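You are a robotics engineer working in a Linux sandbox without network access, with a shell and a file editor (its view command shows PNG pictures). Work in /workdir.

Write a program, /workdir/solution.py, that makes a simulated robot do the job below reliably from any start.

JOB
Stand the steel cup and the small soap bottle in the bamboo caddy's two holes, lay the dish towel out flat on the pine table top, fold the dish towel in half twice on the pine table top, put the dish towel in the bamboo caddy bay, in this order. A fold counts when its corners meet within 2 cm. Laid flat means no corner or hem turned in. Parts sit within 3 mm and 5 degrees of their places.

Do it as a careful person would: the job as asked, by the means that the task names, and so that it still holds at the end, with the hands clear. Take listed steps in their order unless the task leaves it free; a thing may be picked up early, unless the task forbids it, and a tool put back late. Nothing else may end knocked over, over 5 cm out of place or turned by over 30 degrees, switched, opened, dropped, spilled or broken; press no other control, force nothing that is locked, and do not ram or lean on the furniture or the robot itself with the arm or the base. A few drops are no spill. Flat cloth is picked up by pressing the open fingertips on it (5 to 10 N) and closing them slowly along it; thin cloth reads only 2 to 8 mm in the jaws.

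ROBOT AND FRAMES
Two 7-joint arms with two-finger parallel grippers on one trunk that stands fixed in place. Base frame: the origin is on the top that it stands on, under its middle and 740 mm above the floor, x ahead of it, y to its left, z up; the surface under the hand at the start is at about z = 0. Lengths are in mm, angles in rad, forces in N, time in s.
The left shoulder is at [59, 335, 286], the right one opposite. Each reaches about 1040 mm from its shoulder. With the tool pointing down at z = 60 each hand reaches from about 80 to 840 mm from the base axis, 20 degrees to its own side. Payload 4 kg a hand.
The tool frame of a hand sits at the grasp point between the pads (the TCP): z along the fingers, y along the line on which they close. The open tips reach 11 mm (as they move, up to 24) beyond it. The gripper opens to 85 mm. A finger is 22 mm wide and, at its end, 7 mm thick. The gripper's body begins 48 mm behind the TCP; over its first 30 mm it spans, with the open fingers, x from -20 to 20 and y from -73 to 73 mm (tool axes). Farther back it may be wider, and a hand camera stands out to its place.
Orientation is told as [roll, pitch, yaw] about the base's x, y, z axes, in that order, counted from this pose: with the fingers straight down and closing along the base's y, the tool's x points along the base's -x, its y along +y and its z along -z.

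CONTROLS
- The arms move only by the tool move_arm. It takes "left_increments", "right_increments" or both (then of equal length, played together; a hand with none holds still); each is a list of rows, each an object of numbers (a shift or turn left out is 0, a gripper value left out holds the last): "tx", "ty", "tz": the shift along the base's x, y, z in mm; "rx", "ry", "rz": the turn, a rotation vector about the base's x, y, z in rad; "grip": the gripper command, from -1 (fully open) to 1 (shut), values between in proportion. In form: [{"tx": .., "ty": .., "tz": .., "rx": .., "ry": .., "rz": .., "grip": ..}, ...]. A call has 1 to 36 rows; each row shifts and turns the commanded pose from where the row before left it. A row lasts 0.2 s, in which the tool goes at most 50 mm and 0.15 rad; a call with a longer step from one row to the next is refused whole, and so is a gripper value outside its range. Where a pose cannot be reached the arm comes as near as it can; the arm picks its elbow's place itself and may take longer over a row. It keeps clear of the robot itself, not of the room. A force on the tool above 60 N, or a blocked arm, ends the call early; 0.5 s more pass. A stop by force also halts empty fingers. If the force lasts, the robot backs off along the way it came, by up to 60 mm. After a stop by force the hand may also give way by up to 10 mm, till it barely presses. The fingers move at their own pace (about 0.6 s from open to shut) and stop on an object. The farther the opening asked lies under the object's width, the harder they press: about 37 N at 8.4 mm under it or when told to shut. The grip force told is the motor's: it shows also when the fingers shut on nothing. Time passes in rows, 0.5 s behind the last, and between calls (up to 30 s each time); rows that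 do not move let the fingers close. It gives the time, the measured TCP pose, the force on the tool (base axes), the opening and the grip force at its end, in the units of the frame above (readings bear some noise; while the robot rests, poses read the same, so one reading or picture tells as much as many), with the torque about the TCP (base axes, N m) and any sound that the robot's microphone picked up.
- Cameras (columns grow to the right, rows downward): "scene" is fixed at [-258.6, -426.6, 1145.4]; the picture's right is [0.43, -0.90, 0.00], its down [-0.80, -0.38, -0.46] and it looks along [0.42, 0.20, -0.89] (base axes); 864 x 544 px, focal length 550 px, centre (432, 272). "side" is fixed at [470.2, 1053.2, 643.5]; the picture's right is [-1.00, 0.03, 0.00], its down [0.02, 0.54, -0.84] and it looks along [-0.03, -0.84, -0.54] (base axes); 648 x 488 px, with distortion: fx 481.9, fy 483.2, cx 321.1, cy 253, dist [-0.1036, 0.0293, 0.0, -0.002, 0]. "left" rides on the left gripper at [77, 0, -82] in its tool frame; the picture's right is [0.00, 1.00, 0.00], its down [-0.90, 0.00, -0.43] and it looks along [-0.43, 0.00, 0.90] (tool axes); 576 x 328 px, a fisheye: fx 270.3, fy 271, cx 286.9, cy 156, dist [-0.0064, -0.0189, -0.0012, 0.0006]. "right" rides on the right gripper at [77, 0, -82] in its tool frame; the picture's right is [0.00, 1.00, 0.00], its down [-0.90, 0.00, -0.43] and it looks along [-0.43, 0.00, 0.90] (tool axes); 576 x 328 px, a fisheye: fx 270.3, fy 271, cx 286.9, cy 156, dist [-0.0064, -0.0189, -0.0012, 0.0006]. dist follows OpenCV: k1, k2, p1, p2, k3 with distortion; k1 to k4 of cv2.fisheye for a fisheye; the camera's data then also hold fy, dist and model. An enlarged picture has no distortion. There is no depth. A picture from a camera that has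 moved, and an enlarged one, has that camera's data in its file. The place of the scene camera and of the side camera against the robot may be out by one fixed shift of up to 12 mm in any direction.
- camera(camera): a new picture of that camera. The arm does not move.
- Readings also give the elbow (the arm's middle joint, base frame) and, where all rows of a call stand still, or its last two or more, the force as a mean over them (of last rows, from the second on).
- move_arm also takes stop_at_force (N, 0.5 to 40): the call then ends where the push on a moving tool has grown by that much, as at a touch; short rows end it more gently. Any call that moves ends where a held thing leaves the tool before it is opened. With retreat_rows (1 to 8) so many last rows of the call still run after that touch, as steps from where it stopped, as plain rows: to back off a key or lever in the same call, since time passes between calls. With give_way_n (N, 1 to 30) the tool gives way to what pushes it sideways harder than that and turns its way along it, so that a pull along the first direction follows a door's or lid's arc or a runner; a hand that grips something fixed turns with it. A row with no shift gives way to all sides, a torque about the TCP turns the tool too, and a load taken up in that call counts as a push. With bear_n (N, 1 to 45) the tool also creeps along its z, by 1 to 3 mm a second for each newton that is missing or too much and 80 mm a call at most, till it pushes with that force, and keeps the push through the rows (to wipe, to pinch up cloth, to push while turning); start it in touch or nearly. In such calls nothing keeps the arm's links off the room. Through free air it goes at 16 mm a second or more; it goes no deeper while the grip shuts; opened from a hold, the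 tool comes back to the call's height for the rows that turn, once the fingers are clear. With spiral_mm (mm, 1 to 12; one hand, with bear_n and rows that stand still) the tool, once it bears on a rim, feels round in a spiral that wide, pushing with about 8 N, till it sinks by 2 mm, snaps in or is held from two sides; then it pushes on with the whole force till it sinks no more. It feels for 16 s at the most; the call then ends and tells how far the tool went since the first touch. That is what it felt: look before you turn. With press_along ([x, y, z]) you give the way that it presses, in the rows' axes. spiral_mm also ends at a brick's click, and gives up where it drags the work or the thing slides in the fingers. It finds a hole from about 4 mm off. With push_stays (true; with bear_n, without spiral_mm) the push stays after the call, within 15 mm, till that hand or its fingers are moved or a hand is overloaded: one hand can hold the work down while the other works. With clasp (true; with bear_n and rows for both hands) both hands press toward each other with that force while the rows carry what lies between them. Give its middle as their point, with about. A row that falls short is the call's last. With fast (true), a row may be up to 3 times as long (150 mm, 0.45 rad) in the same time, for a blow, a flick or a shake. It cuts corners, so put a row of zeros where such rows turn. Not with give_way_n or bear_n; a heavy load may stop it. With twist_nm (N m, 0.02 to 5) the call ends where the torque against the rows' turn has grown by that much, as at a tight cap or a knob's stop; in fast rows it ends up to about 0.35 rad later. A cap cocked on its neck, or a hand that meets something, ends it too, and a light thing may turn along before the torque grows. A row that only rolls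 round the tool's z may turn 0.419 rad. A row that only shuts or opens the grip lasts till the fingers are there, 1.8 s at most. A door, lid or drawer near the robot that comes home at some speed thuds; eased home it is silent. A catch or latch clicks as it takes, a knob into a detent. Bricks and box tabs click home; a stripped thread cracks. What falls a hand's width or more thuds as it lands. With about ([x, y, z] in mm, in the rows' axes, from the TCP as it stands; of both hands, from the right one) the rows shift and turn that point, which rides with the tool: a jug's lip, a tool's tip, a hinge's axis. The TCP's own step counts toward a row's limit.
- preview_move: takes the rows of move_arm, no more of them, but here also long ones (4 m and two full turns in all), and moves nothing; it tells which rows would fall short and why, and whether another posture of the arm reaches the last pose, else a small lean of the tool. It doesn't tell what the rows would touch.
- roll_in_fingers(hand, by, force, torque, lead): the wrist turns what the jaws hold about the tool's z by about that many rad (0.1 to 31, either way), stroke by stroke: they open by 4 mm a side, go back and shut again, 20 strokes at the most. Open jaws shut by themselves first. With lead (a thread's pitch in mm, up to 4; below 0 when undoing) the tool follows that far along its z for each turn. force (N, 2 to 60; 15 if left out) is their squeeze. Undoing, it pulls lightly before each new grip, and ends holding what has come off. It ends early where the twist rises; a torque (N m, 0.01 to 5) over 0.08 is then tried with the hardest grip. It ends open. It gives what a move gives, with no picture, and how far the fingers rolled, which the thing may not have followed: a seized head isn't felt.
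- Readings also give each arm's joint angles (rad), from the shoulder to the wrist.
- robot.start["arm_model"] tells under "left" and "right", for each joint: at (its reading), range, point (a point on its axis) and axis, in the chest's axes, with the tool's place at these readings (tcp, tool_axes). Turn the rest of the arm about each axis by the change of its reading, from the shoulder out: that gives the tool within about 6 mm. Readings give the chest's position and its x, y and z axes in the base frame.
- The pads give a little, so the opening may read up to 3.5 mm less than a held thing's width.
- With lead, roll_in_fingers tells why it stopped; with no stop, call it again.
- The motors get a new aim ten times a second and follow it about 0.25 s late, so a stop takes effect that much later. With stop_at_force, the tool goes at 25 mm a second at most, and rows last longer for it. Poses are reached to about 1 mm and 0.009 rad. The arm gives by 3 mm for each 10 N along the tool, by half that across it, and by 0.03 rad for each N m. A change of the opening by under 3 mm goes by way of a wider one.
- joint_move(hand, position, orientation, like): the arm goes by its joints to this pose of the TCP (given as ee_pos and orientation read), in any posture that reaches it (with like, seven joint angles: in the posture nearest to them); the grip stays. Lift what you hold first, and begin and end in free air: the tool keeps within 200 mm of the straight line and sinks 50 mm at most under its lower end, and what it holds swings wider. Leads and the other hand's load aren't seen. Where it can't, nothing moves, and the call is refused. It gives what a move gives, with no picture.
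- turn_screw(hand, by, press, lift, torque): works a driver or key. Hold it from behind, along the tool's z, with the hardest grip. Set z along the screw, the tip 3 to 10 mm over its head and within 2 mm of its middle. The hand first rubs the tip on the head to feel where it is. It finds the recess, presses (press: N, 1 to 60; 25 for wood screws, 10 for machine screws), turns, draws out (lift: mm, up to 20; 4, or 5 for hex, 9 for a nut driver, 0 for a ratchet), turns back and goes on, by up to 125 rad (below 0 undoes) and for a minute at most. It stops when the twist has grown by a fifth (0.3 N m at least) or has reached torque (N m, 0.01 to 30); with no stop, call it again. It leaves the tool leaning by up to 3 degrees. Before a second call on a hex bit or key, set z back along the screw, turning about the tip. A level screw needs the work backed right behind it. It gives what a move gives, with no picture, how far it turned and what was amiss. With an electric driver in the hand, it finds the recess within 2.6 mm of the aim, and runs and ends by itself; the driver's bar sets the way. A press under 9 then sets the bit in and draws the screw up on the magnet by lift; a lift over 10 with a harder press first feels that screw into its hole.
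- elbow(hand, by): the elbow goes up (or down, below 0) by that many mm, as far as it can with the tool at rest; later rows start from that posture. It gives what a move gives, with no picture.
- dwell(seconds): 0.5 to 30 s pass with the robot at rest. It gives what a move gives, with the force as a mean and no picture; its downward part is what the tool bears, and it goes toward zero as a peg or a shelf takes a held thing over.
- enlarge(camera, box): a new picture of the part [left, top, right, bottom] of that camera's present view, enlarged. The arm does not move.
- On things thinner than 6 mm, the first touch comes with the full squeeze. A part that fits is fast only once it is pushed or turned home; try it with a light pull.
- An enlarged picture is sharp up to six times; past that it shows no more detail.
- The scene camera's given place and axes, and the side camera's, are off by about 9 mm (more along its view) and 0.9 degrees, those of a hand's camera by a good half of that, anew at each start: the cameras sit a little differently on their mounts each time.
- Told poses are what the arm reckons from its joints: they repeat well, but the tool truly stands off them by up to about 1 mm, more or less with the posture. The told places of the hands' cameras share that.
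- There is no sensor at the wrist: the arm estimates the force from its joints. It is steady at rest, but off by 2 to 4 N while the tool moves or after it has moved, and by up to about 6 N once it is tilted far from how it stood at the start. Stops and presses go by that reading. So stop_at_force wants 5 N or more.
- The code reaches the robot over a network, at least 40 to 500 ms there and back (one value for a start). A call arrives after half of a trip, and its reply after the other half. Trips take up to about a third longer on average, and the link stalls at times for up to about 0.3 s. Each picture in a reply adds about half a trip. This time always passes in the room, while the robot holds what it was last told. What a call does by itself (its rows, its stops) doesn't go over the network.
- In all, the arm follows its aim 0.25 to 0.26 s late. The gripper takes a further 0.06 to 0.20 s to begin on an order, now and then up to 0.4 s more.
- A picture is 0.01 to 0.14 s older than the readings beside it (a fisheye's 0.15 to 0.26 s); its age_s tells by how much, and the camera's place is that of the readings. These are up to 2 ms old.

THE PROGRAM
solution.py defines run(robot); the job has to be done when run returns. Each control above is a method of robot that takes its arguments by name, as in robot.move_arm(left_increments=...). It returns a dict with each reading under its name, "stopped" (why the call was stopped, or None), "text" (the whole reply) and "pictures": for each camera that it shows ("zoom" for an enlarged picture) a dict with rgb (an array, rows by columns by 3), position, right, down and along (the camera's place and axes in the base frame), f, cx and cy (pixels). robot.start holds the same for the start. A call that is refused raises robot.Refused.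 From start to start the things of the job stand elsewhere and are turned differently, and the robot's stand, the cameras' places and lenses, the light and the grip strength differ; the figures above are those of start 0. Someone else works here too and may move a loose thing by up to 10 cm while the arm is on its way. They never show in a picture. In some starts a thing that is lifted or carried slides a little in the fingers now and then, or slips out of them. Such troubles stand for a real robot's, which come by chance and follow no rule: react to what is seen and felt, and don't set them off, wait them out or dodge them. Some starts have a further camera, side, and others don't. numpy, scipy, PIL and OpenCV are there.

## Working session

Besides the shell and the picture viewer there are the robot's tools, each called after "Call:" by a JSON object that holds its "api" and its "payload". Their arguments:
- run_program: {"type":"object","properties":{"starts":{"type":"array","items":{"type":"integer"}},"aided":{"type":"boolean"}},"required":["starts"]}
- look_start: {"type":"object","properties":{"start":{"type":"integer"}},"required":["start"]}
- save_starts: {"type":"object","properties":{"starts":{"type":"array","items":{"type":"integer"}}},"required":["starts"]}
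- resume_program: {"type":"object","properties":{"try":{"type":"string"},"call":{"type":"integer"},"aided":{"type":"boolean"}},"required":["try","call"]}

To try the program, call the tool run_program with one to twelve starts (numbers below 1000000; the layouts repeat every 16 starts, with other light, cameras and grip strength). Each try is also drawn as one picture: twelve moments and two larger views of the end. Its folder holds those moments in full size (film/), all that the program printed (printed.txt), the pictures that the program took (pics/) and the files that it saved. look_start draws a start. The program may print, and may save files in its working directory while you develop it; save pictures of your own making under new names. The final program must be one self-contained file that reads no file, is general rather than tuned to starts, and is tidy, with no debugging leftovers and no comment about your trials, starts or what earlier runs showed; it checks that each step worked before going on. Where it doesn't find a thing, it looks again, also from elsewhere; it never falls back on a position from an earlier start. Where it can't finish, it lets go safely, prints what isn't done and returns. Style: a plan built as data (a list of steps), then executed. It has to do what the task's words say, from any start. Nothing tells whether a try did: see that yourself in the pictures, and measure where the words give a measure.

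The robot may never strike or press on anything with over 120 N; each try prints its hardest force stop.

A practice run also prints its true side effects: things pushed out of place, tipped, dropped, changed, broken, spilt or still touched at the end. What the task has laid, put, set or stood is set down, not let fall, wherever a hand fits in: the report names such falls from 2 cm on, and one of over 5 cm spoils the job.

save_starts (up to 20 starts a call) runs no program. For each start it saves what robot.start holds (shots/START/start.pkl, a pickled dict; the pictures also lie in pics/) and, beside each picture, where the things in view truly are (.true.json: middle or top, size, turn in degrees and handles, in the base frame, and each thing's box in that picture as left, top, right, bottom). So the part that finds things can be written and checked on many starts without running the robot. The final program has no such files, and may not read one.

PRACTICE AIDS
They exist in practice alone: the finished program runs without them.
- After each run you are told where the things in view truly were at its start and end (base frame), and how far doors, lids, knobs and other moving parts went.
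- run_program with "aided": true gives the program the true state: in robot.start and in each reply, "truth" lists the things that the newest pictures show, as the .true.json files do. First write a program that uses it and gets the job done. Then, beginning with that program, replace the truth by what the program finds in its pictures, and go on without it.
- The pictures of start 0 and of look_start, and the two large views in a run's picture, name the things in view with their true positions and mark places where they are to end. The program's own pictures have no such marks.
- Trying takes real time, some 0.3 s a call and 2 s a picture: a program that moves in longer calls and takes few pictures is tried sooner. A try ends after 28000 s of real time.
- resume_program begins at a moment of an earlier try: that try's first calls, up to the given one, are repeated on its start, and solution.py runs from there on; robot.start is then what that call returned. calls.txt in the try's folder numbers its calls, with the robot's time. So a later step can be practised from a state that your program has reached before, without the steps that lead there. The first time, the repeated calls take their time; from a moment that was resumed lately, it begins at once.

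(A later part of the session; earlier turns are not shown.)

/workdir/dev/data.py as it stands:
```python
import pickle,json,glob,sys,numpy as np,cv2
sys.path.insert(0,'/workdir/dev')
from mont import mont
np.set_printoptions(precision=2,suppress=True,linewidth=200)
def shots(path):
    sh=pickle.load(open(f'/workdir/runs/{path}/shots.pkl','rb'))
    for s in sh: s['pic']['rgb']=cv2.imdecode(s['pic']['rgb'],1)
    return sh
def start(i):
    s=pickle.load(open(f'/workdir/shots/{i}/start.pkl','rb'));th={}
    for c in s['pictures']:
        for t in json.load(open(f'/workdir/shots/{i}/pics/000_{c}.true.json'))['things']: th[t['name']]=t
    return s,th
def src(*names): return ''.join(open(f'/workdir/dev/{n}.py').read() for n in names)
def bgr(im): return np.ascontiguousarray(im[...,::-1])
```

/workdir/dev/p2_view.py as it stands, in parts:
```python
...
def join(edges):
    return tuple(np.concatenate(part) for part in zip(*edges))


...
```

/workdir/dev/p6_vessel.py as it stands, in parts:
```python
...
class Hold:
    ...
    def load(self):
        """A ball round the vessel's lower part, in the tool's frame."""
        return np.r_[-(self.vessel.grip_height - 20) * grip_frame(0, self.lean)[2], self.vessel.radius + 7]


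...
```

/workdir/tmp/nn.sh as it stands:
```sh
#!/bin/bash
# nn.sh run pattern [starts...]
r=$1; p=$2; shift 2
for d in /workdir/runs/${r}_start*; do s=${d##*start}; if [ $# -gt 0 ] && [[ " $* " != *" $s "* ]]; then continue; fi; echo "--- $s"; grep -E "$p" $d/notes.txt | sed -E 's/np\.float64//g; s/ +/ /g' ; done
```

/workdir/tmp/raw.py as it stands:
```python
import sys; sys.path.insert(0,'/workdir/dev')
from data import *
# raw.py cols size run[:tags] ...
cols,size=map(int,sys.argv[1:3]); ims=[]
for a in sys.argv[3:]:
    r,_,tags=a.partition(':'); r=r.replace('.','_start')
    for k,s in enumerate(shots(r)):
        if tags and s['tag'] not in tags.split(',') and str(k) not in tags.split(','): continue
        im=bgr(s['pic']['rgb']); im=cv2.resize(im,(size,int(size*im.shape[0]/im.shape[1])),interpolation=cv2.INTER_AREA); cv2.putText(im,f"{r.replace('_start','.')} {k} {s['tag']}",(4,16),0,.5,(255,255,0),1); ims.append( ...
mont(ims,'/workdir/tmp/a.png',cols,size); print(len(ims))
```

View /workdir/tmp/a.png

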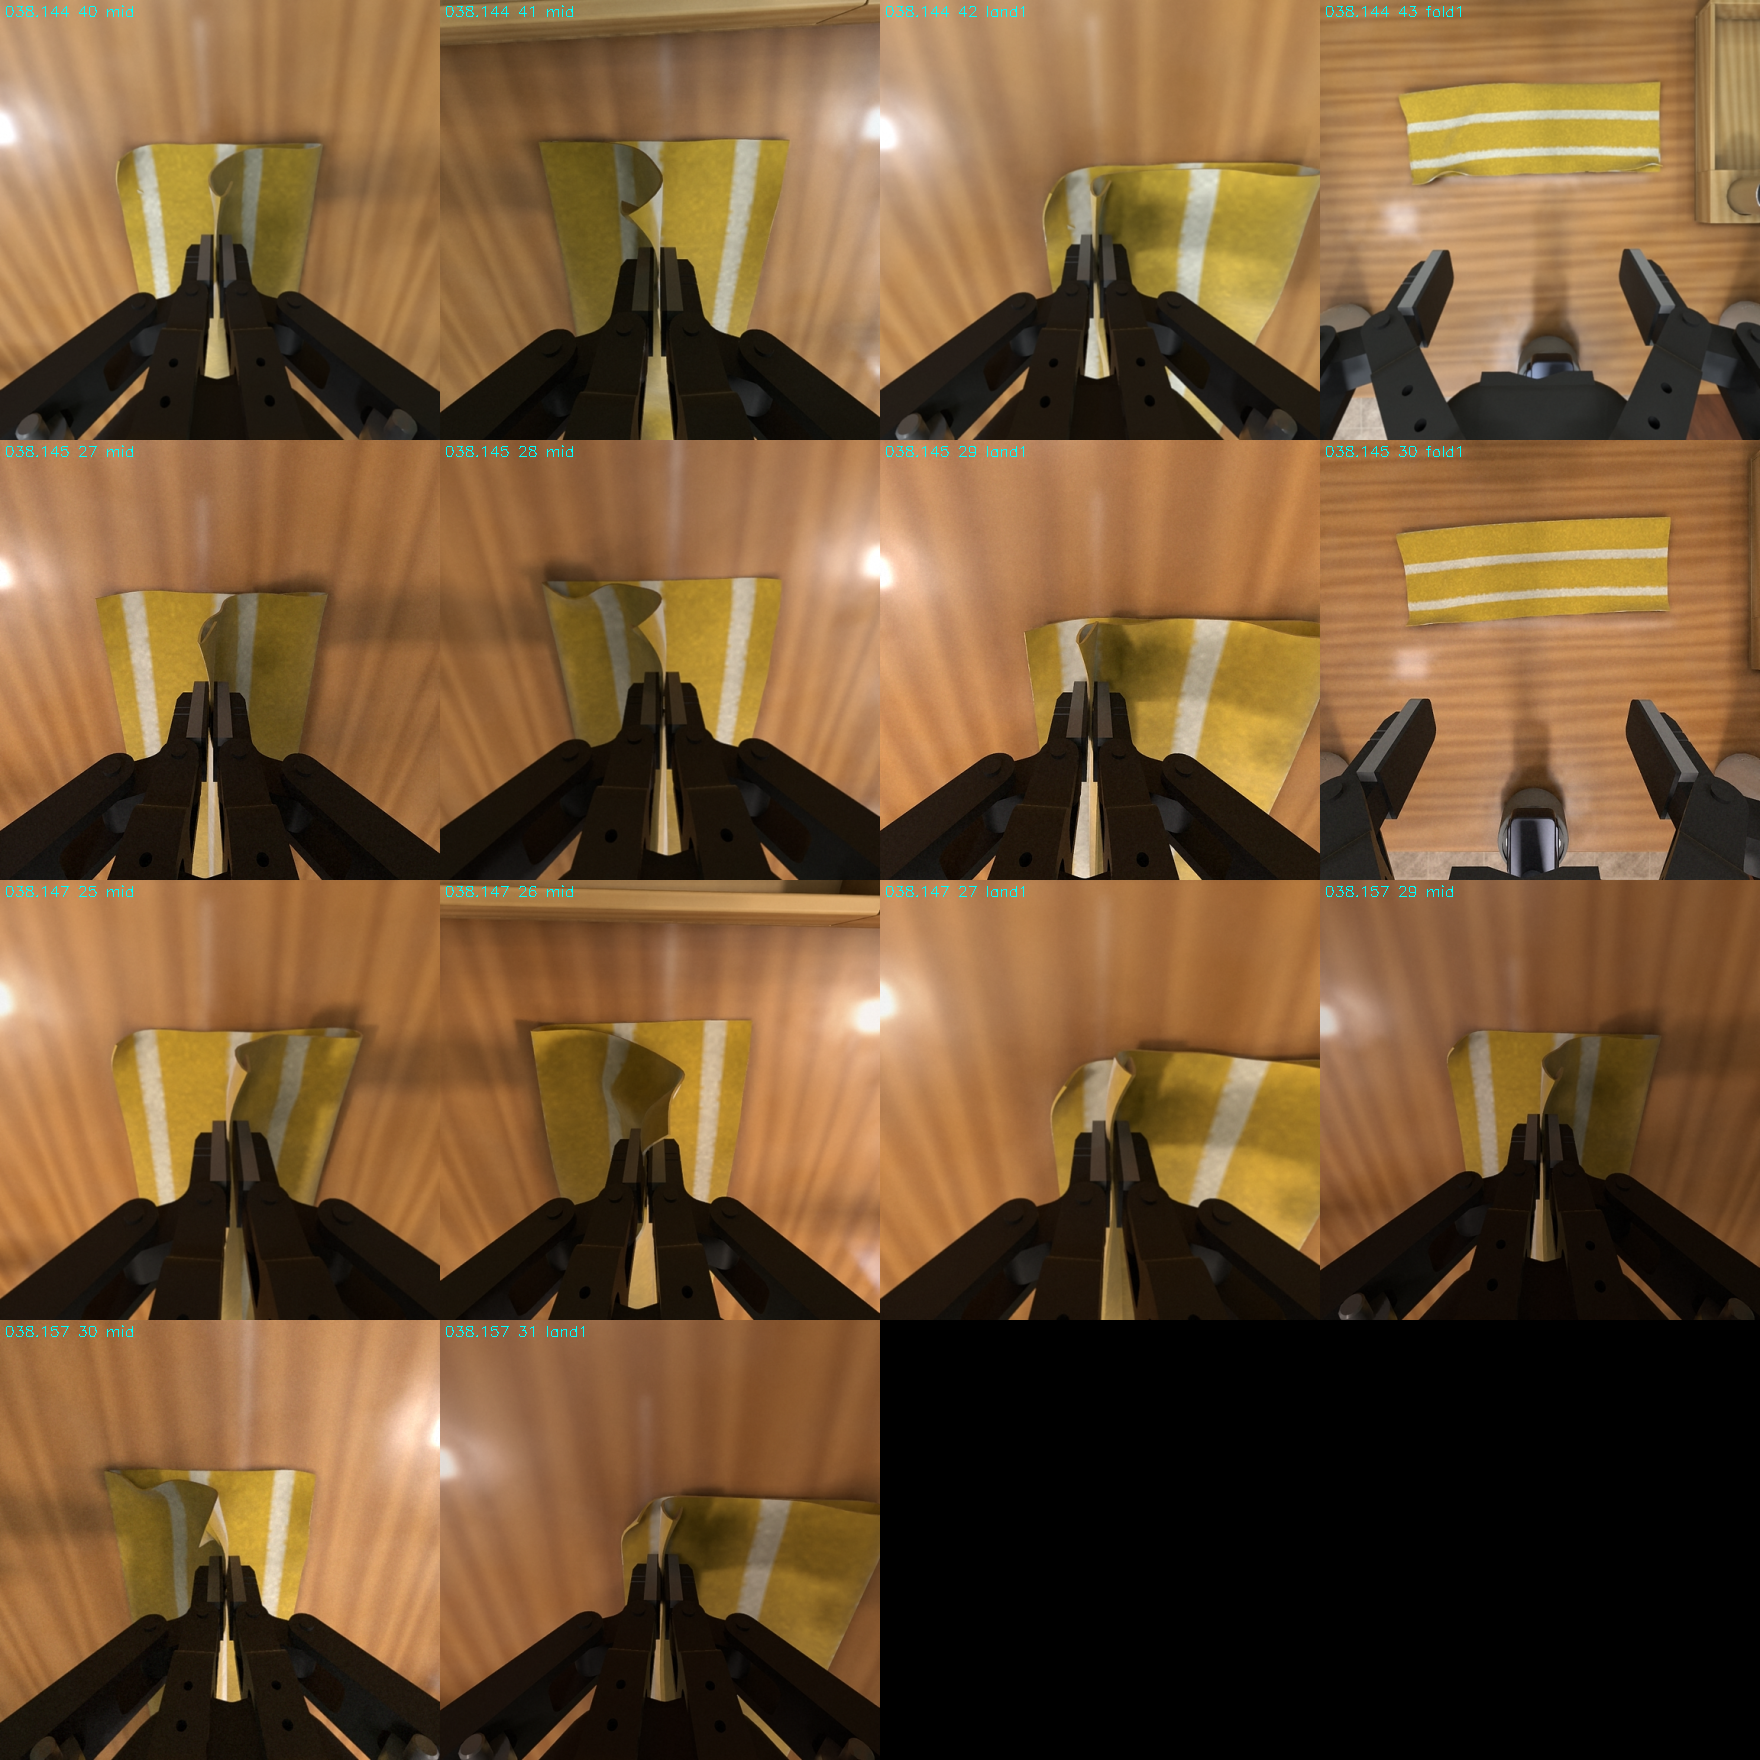

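```bash
cd /workdir; tmp/nn.sh 038 'land1|fold1|fold2|land2|grip2|short1' 146 155 153 158 156| cut -c1-150 | sed -E 's/Bite\(depth=([0-9]+), gap=([0-9]+), step=([0-9]+), follow=([0-9.]+)\)/B\1/'; cd tmp;  python3 raw.py 4 440 038.146:grip2,26,land2,fold2 038.155:grip2,30,land2,fold2 038.153:grip2,34,land2,fold2 038.158:grip2,39,land2,fold2
```

```text
--- 146
{'short1': 5, 'inset2': 78, 'lean2': (-0.3, 0.0), 'bite2': B52, 'scoop': 22}
land1 #22 @116 212 346 208 1|385 201 12|392 -208 11|348 -205 2 o 0.51 top 29 P 41 45 ALL 419 
== fold1 #23 @122 227 343 207 1|346 203 14|347 -206 3|348 -207 1 o 0.51 top 14 P 14 2 ALL 414 A0.50 box[419. 146.]
grip2 #25 @133 244 343 204 1|347 201 14|352 -166 48|373 -189 24 o 0.45 top 48 P 14 39 ALL 395 
land2 #27 @137 251 343 205 1|346 201 14|347 145 30|355 127 25 o 0.25 top 31 P 14 20 ALL 82 
== fold2 #28 @141 257 343 205 1|343 202 7|348 199 7|347 190 14 o 0.26 top 22 P 7 11 ALL 20 A0.26 box[207. 155.]
{'short1': 2, 'inset2': 90, 'lean2': (-0.6, -0.3, 0.0), 'bite2': B52, 'scoop': 30}
--- 153
{'short1': 2, 'inset2': 90, 'lean2': (-0.3, 0.0), 'bite2': B49, 'scoop': 30}
land1 #30 @196 404 352 202 20|353 206 17|354 -204 1|389 -192 3 o 0.5 top 33 P 5 37 ALL 410 
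== fold1 #31 @202 416 328 202 3|344 205 10|355 -204 1|368 -191 20 o 0.51 top 20 P 18 26 ALL 409 A0.51 box[424. 159.]
grip2 #33 @213 434 328 190 3|343 193 10|363 -182 28|386 -137 61 o 0.47 top 64 P 17 60 ALL 376 
land2 #35 @217 442 329 191 3|343 194 9|337 136 26|357 175 43 o 0.26 top 53 P 16 47 ALL 61 
== fold2 #36 @223 453 328 190 2|341 196 2|332 180 21|349 192 4 o 0.26 top 37 P 14 27 ALL 27 A0.26 box[209. 156.]
--- 155
{'short1': 2, 'inset2': 78, 'lean2': (-0.3, 0.0), 'bite2': B52, 'scoop': 22}
land1 #26 @151 317 373 206 10|340 201 19|337 -211 2|385 -204 16 o 0.51 top 28 P 35 50 ALL 419 
== fold1 #27 @157 328 321 200 16|323 200 12|326 -213 1|325 -209 4 o 0.51 top 16 P 4 5 ALL 413 A0.50 box[423. 146.]
grip2 #29 @167 344 322 195 15|324 195 12|333 -172 25|340 -168 27 o 0.46 top 53 P 4 8 ALL 367 
land2 #31 @171 352 319 195 11|322 196 9|333 131 23|341 133 23 o 0.26 top 45 P 4 8 ALL 67 
== fold2 #32 @175 359 318 196 4|320 197 3|329 192 10|332 198 19 o 0.27 top 26 P 2 11 ALL 21 A0.26 box[208. 159.]
--- 156
{'short1': 2, 'inset2': 78, 'lean2': (-0.6, -0.3, 0.0), 'bite2': B52, 'scoop': 22}
{'short1': 5, 'inset2': 90, 'lean2': (-0.3, 0.0), 'bite2': B49, 'scoop': 22}
{'short1': 2, 'inset2': 90, 'lean2': (-0.3, 0.0), 'bite2': B49, 'scoop': 22}
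land1 #34 @166 347 355 307 28|349 330 6|365 -80 1|409 -75 15 o 0.46 top 29 P 32 46 ALL 410 
== fold1 #35 @174 363 324 324 1|350 330 3|337 -79 1|320 -80 7 o 0.53 top 18 P 27 18 ALL 411 A0.53 box[435. 156.]
grip2 #37 @184 378 325 312 1|351 317 2|345 -47 22|329 -50 33 o 0.49 top 58 P 26 20 ALL 369 
land2 #39 @190 387 325 316 1|351 318 1|345 265 17|330 267 28 o 0.28 top 61 P 26 19 ALL 61 
== fold2 #40 @194 393 325 317 1|351 317 1|341 287 23|335 274 26 o 0.28 top 36 P 26 15 ALL 52 A0.27 box[206. 164.]
--- 158
{'short1': 5, 'inset2': 90, 'lean2': (-0.6, -0.3, 0.0), 'bite2': B49, 'scoop': 22}
land1 #35 @206 469 383 283 11|356 282 16|338 -120 17|384 -121 13 o 0.49 top 29 P 27 46 ALL 406 
== fold1 #36 @212 486 302 273 9|321 280 6|329 -123 5|331 -122 17 o 0.49 top 20 P 20 12 ALL 403 A0.50 box[424. 157.]
grip2 #38 @221 500 305 262 10|324 268 9|346 -89 36|366 -89 57 o 0.45 top 57 P 20 29 ALL 363 
land2 #40 @227 511 313 267 10|323 270 6|360 228 33|381 239 52 o 0.27 top 52 P 11 30 ALL 85 
== fold2 #41 @231 518 313 269 11|321 270 6|350 227 33|375 281 9 o 0.27 top 34 P 9 64 ALL 64 A0.26 box[208. 166.]
16
```

View /workdir/tmp/a.png

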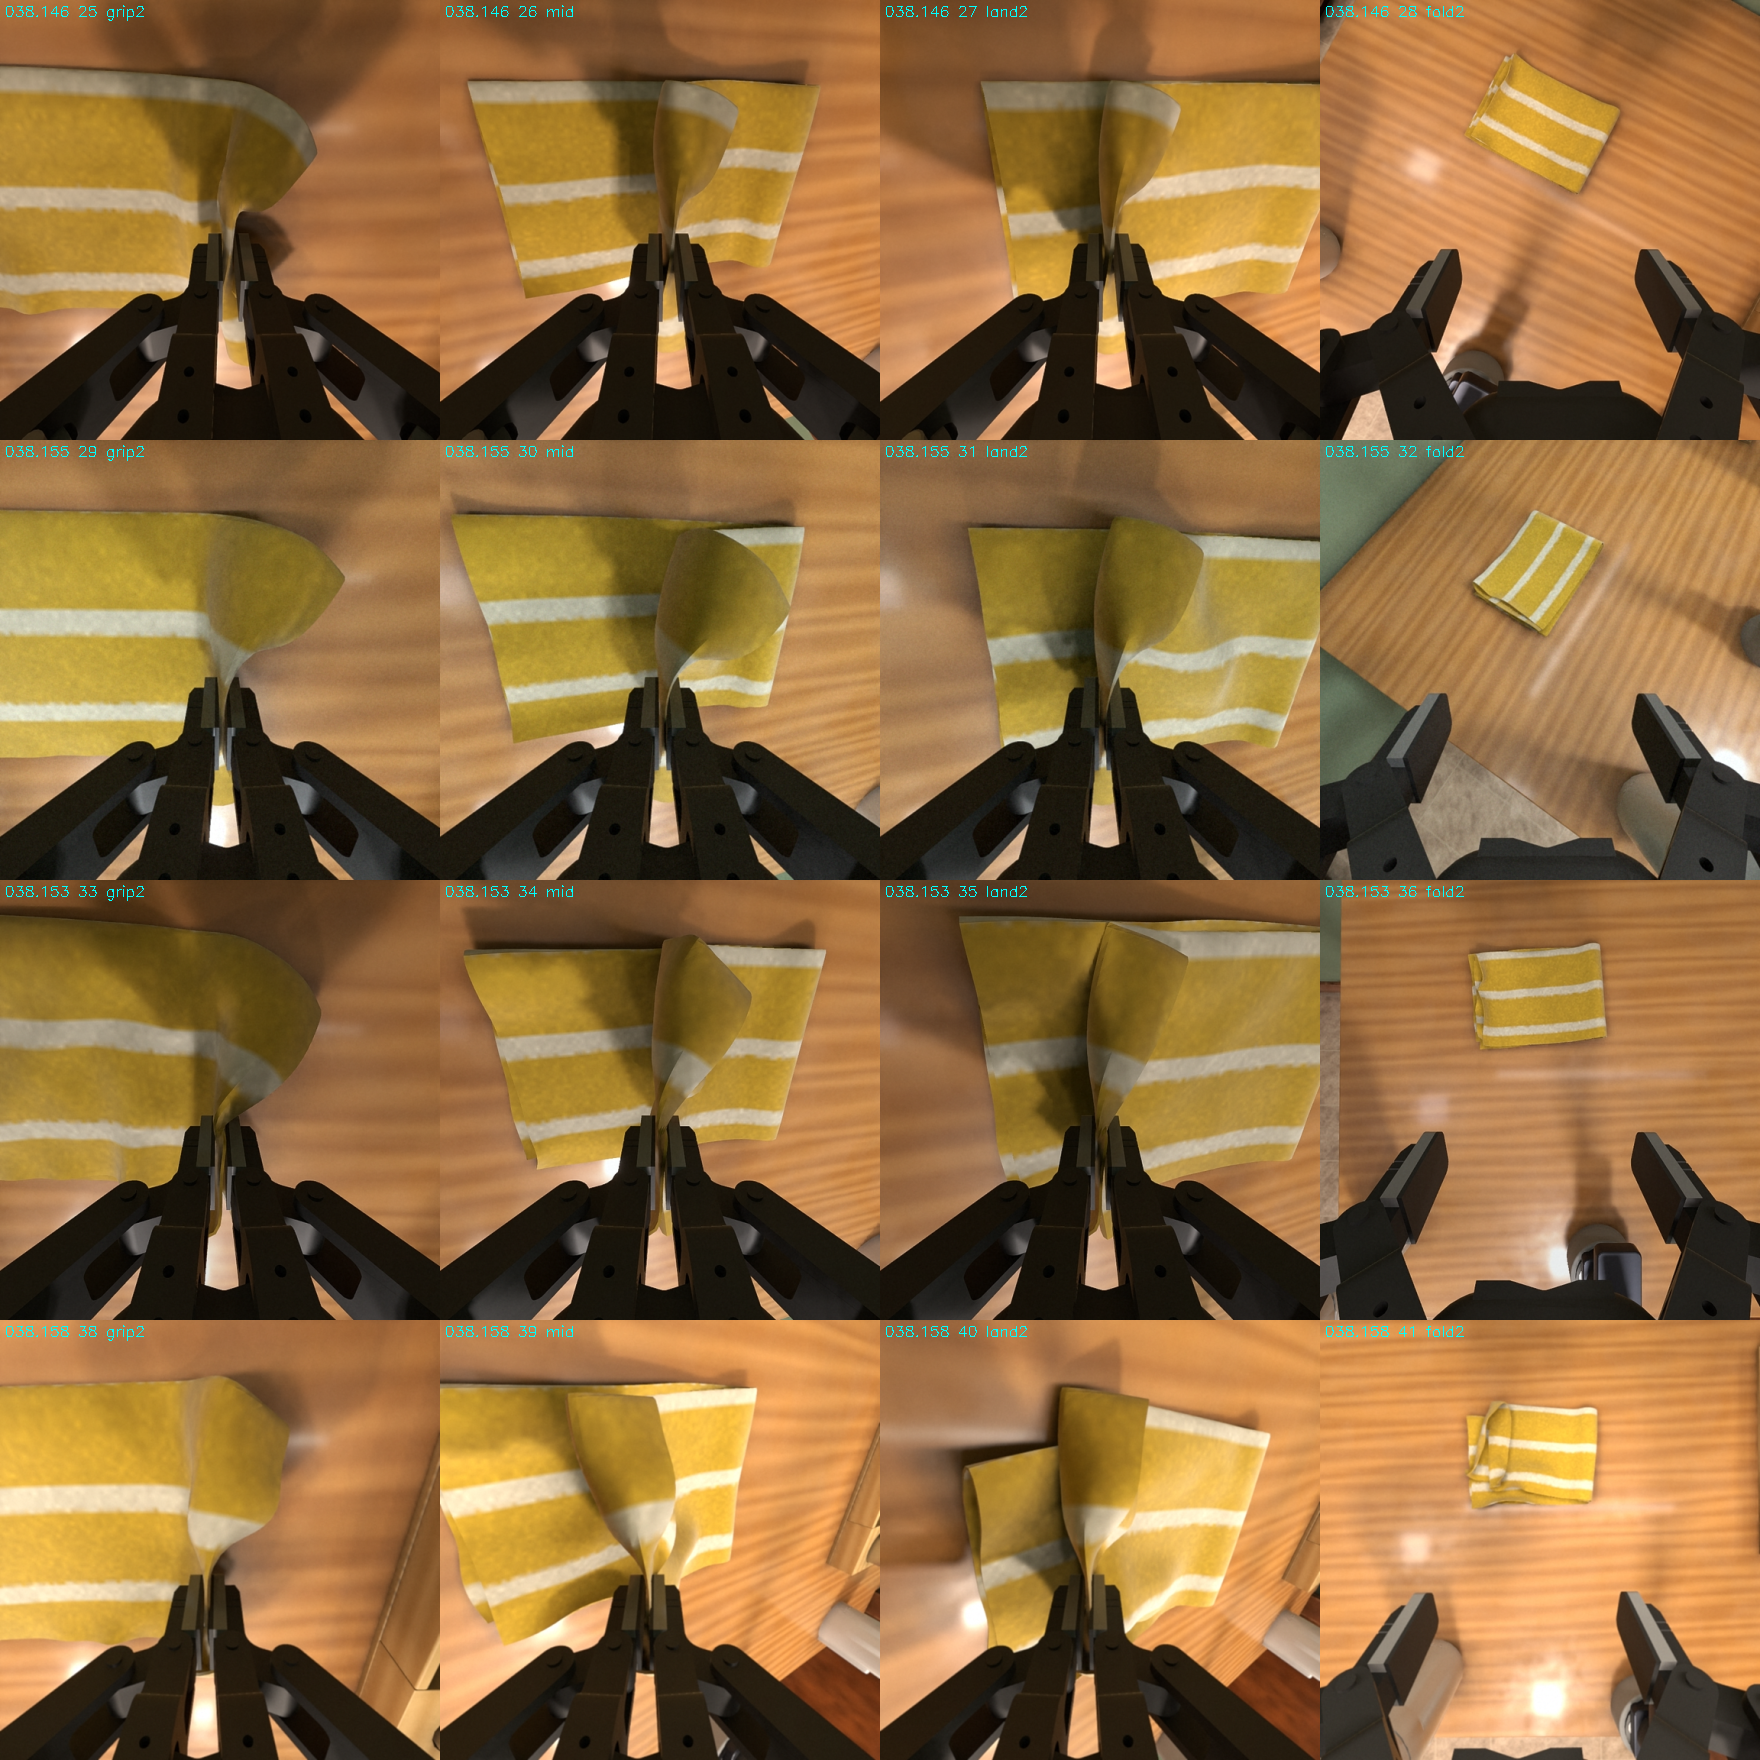

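```bash
cd /workdir; tmp/nn.sh 038 'nudged|under|rim|^in |stow|scooped' 144 145 155 153 158 156 148| cut -c1-120 | sed -E 's/ @[0-9]+//' ; cd tmp;  python3 raw.py 4 420 038.144:under,rim,in,stow 038.145:under,rim,in,stow 038.155:under,rim,in,stow 038.153:under,rim,in,stow
```

```text
--- 144
== nudged #49 582 312 219 5|319 221 4|313 209 27|314 213 5 o 0.26 top 27 P 7 22 ALL 27 A0.26 box[208. 155.]
under #52 628 312 220 5|319 221 4|312 210 27|313 213 5 o 0.24 top 35 P 7 22 ALL 26 
scooped 11.2
rim #53 640 372 -98 9|379 -97 7|364 -142 8|369 -124 4 o 0.26 top 73 P 7 19 ALL 47 
in #54 644 375 -264 46|381 -258 46|365 -267 22|371 -253 22 o 0.24 top 47 P 8 15 ALL 30 
== stow #55 661 380 -271 45|385 -264 45|369 -273 21|376 -259 21 o 0.25 top 46 P 9 16 ALL 30 A0.26 box[204. 160.]
--- 145
== nudged #36 445 303 211 3|318 208 1|319 193 19|309 214 12 o 0.26 top 44 P 15 24 ALL 29 A0.26 box[216. 151.]
under #39 492 303 211 3|318 208 1|319 193 19|309 215 11 o 0.24 top 43 P 15 25 ALL 29 
scooped 2.3
rim #40 507 368 -220 2|383 -221 1|381 -242 12|373 -222 10 o 0.22 top 84 P 15 22 ALL 27 
in #41 512 368 -350 21|394 -361 43|379 -369 13|373 -351 22 o 0.23 top 57 P 36 21 ALL 36 
== stow #42 532 371 -354 21|397 -363 43|382 -372 13|376 -354 22 o 0.23 top 46 P 35 21 ALL 35 A0.26 box[205. 176.]
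--- 148
== nudged #36 574 273 317 1|292 328 2|299 291 25|295 322 6 o 0.27 top 47 P 22 37 ALL 44 A0.27 box[220. 157.]
under #39 620 273 317 1|292 328 2|298 294 25|295 322 5 o 0.26 top 40 P 22 35 ALL 42 
scooped 2.4
rim #40 632 382 12 1|402 17 2|399 -19 22|395 13 9 o 0.25 top 69 P 21 35 ALL 41 
in #41 636 375 -149 49|389 -150 53|377 -164 37|385 -156 53 o 0.23 top 53 P 15 20 ALL 24 
== stow #42 658 376 -154 48|390 -154 53|378 -167 37|386 -161 52 o 0.24 top 53 P 15 18 ALL 24 A0.26 box[212. 178.]
--- 153
== nudged #37 477 319 189 1|331 195 2|322 179 21|339 191 4 o 0.26 top 36 P 13 27 ALL 27 A0.26 box[209. 155.]
under #40 521 319 189 1|331 195 2|322 179 21|339 191 4 o 0.24 top 36 P 13 27 ALL 27 
scooped 3.6
rim #41 536 355 -243 2|368 -241 6|316 -297 4|367 -249 7 o 0.27 top 77 P 14 70 ALL 76 
in #42 539 348 -401 47|357 -401 44|305 -426 8|367 -405 48 o 0.26 top 64 P 9 77 ALL 77 
== stow #43 558 348 -404 46|358 -404 43|306 -428 8|368 -409 47 o 0.27 top 47 P 10 76 ALL 76 A0.30 box[214. 210.]
--- 155
== nudged #33 375 319 206 5|322 208 4|330 202 11|333 209 19 o 0.28 top 25 P 4 11 ALL 20 A0.26 box[210. 159.]
under #36 406 319 207 5|321 208 4|330 203 11|333 209 19 o 0.26 top 30 P 2 10 ALL 20 
scooped 3.2
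rim #37 420 311 -275 6|316 -268 7|320 -286 11|323 -280 19 o 0.23 top 74 P 9 10 ALL 19 
in #38 424 308 -402 18|317 -409 33|317 -409 18|320 -403 24 o 0.23 top 48 P 19 9 ALL 19 
== stow #39 440 311 -405 18|320 -413 33|320 -413 19|324 -406 25 o 0.24 top 37 P 19 10 ALL 19 A0.27 box[207. 171.]
--- 156
== nudged #41 403 325 327 1|352 327 1|341 297 23|335 284 26 o 0.28 top 35 P 27 15 ALL 53 A0.27 box[207. 163.]
under #44 442 325 327 1|352 327 1|341 298 23|335 284 26 o 0.26 top 35 P 27 16 ALL 53 
scooped 4.1
rim #45 452 374 -8 1|400 -6 1|387 -32 12|379 -3 24 o 0.26 top 75 P 26 32 ALL 32 
in #46 456 372 -150 33|411 -153 42|379 -164 25|377 -165 50 o 0.25 top 50 P 40 25 ALL 40 
== stow #47 465 373 -153 32|412 -155 41|380 -166 24|378 -167 49 o 0.25 top 49 P 40 25 ALL 40 A0.29 box[216. 201.]
--- 158
== nudged #42 535 321 270 11|329 271 6|354 225 25|383 281 6 o 0.26 top 34 P 9 66 ALL 66 A0.25 box[212. 162.]
under #45 576 321 270 10|329 271 6|354 225 25|384 281 3 o 0.25 top 36 P 9 67 ALL 67 
scooped 3.6
rim #46 588 374 -65 8|382 -66 4|402 -113 25|439 -60 3 o 0.24 top 75 P 9 68 ALL 68 
in #47 592 378 -200 28|382 -200 22|400 -246 33|442 -200 29 o 0.25 top 53 P 7 62 ALL 64 
== stow #48 609 380 -204 27|384 -204 22|402 -250 33|444 -205 28 o 0.25 top 38 P 6 62 ALL 64 A0.27 box[210. 173.]
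16
```

View /workdir/tmp/a.png

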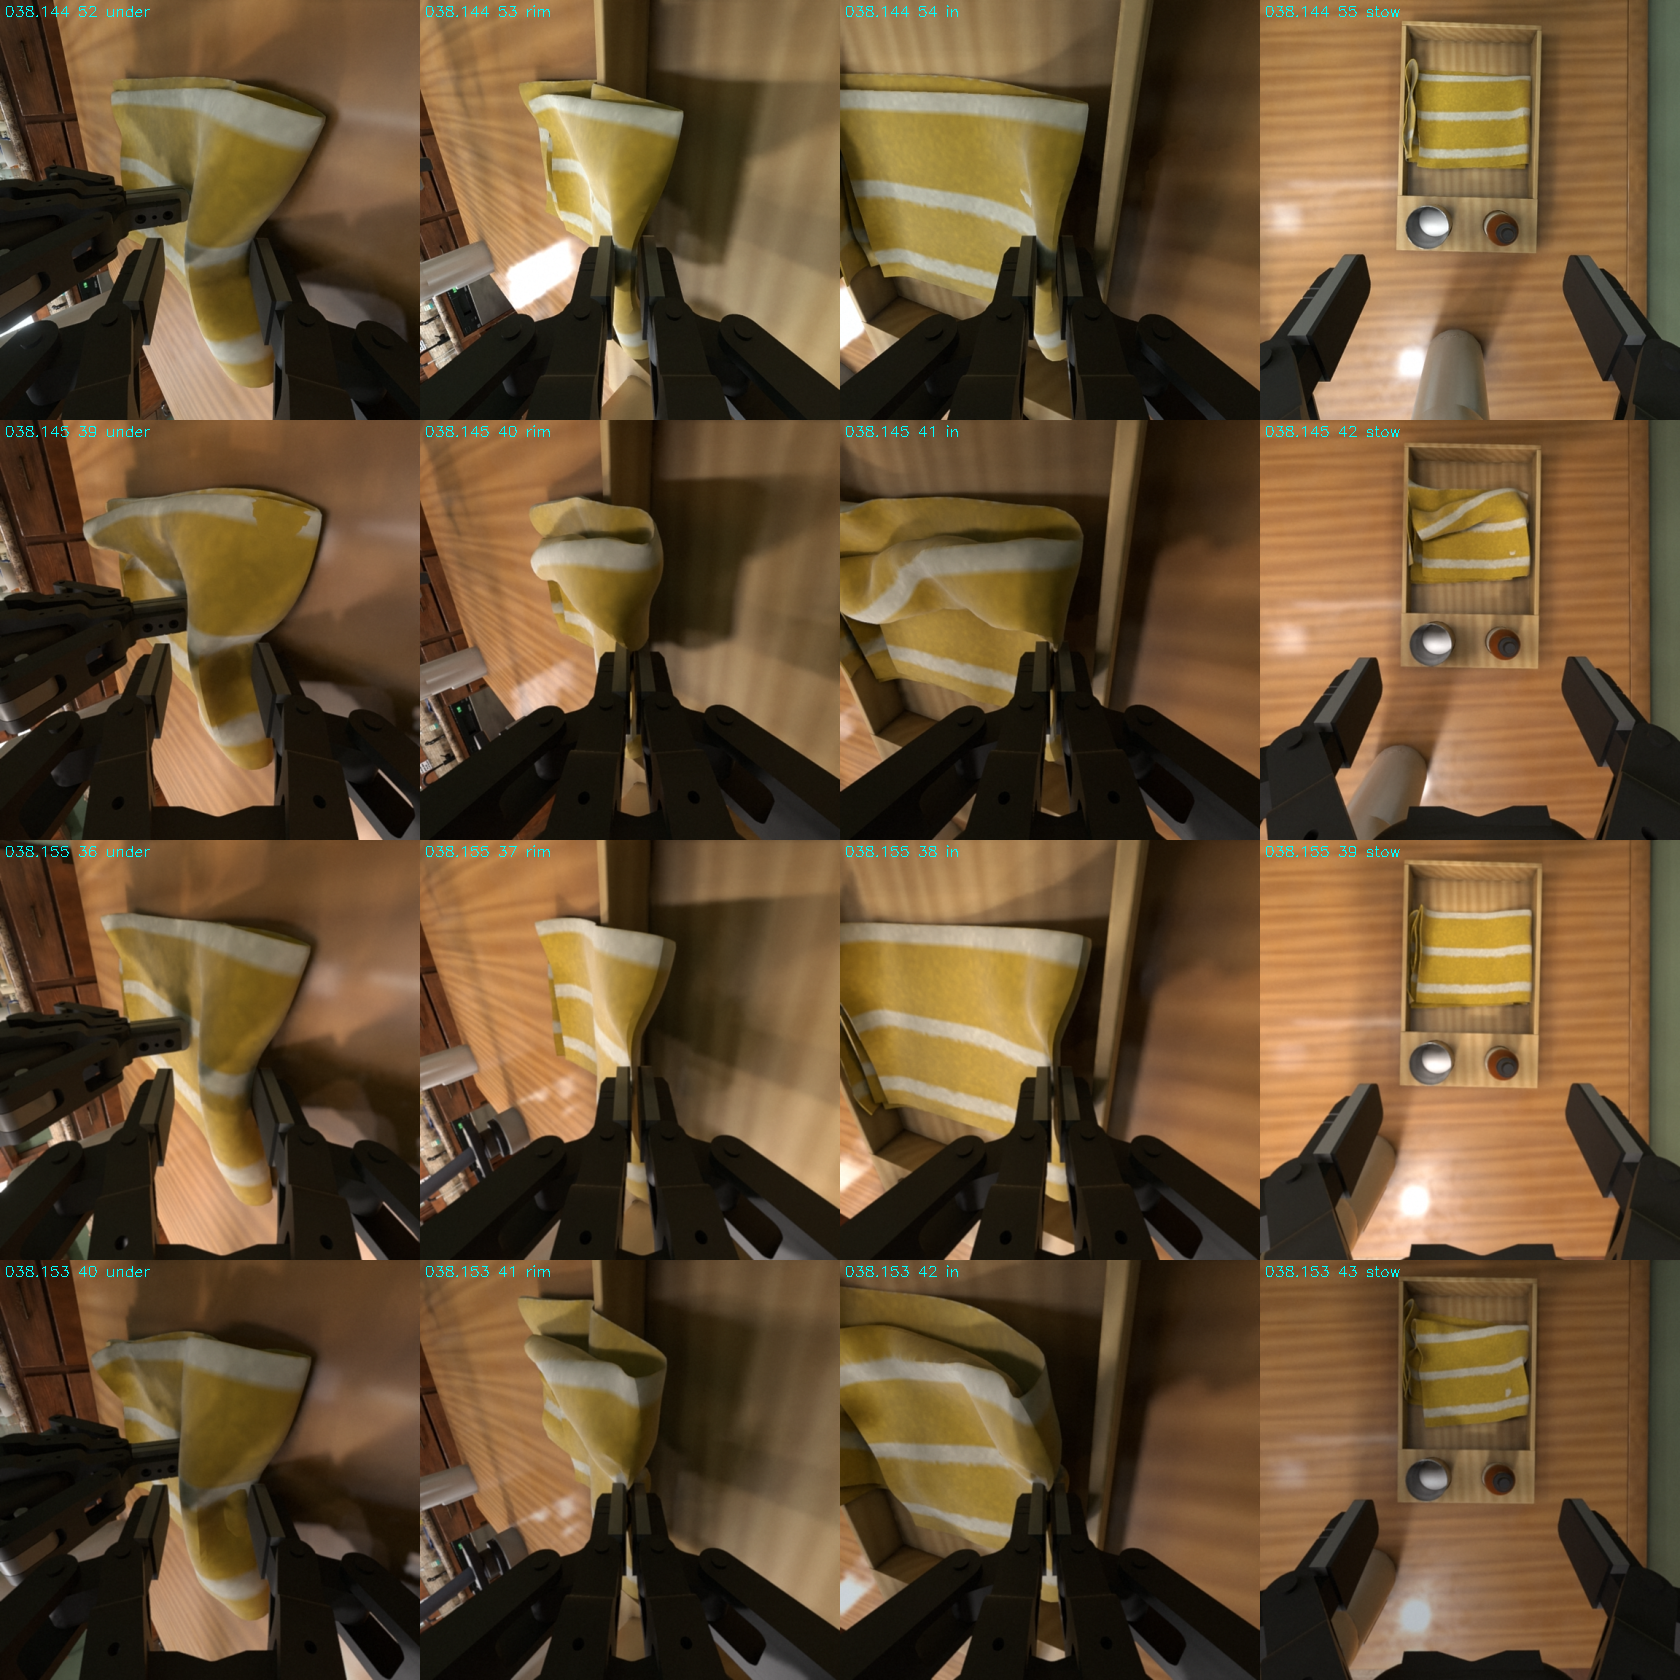

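```bash
cd /workdir; head -5 runs/038_start145/calls.txt; cat > tmp/tm.py <<'E'
import pickle,sys,numpy as np,collections
for r in sys.argv[1:]:
    L=pickle.load(open(f'/workdir/runs/{r.replace(".","_start")}/log.pkl','rb')); t=0; acc=collections.Counter(); n=collections.Counter(); out=[]
    for e in L:
        s=e['state']
        if 'time_s' not in s: n['pic']+=1; out.append('P'); continue
        dt=s['time_s']-t; t=s['time_s']; kw=e['kw']; rows=max([len(kw.get(h+'_increments') or []) for h in('left','right')]); k=e['name']+('F' if 'stop_at_force' in kw else '')+('B' if 'bear_n' in kw else '')
        acc[k]+=dt; n[k]+=1; acc['rows']+=rows*.2; out.append(f"{k.replace('move_arm','m').replace('joint_move','J')}{rows}:{dt:.1f}")
    print(r,round(t),{k:(round(v),n[k]) for k,v in acc.items()},n['pic'])
    if len(sys.argv)==2: print(' '.join(out[60:215]))
E
python3 tmp/tm.py 038.145; python3 tmp/tm.py 038.144 038.146 038.151 038.155 038.159
```

```text
1 0.3 s enlarge
2 1.5 s enlarge
3 2.7 s camera
4 5.4 s joint_move
5 9.1 s joint_move
038.145 533 {'joint_move': (119, 27), 'rows': (193, 0), 'move_arm': (331, 121), 'move_armF': (44, 17), 'move_armB': (38, 5)} 43
J0:5.4 J0:5.4 m3:1.6 P m3:2.4 mF6:2.3 mB10:8.4 m3:2.0 m18:4.7 m4:3.1 m4:1.8 m7:2.4 m12:3.6 P m9:4.1 J0:3.2 m3:1.5 P m3:2.5 mF6:2.1 m19:4.9 P m3:2.7 mF6:2.1 mB10:9.0 m3:1.6 m7:2.6 m7:2.5 m3:1.6 mF12:3.2 m7:2.5 m7:2.5 m7:2.4 m4:1.8 m4:7.2 m4:1.8 m7:2.3 m14:3.9 P m11:4.2 J0:5.7 m3:1.5 P m3:2.5 mF6:2.3 J0:2.4 m3:1.5 P m3:2.5 mF6:2.1 mB10:9.6 m3:2.1 m7:2.5 m7:2.8 m7:2.4 m3:1.5 mF9:2.7 m7:2.6 m7:2.4 m7:2.5 m4:1.8 m4:2.4 m9:2.8 m4:1.9 m7:2.4 m15:4.0 P m11:4.2 m14:3.9 P m3:2.4 mF6:2.2 J0:3.0 m3:1.6 P m3:2.5 mF6:2.2 mB10:8.4 m3:2.0 m15:4.1 P P m7:4.2 P m4:3.5 m8:2.6 m4:1.7 m7:2.4 m15:4.0 P m5:2.9 J0:3.0 J0:2.6 m3:1.6 P m3:2.5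 mF6:2.4 mB10:3.0 m3:1.6 m2:1.3 P m7:3.3 m7:2.3 m10:3.0 P m7:3.2 P m4:8.2 m5:1.9 m11:3.6 P J0:4.3 J0:3.3 m3:1.6 m3:1.6 mF6:2.0 m5:2.0 m4:1.8 m8:2.8 P m11:4.1 m9:2.8 P m11:3.9 P J0:4.3 J0:2.4 J0:2.4 m3:2.1 m3:1.6 mF5:2.0 J0:6.0 J0:6.0 m3:1.6 m2:1.4 mF6:2.2 m18:4.5 P m9:3.6 m4:1.7 m36:8.2 m2:1.4 P m16:4.9 P m3:2.9 m8:3.1 m8:2.6 J0:3.5 J0:2.7 J0:3.7 m3:1.6 P
038.144 662 {'joint_move': (122, 29), 'rows': (270, 0), 'move_arm': (420, 184), 'move_armF': (72, 27), 'move_armB': (48, 7)} 56
038.146 628 {'joint_move': (133, 42), 'rows': (280, 0), 'move_arm': (373, 183), 'move_armF': (62, 29), 'move_armB': (60, 11)} 48
038.151 651 {'joint_move': (289, 84), 'rows': (168, 0), 'move_arm': (234, 119), 'move_armF': (46, 21), 'move_armB': (82, 7)} 32
038.155 441 {'joint_move': (128, 39), 'rows': (183, 0), 'move_arm': (247, 113), 'move_armF': (37, 17), 'move_armB': (29, 5)} 40
038.159 622 {'joint_move': (132, 28), 'rows': (290, 0), 'move_arm': (409, 179), 'move_armF': (55, 26), 'move_armB': (26, 3)} 68
```

```bash
cd /workdir/tmp; python3 ov.py 6 290 290 038.151:s 038.153:s 038.147:s 038.159:16,20,44
```

```text
25
```

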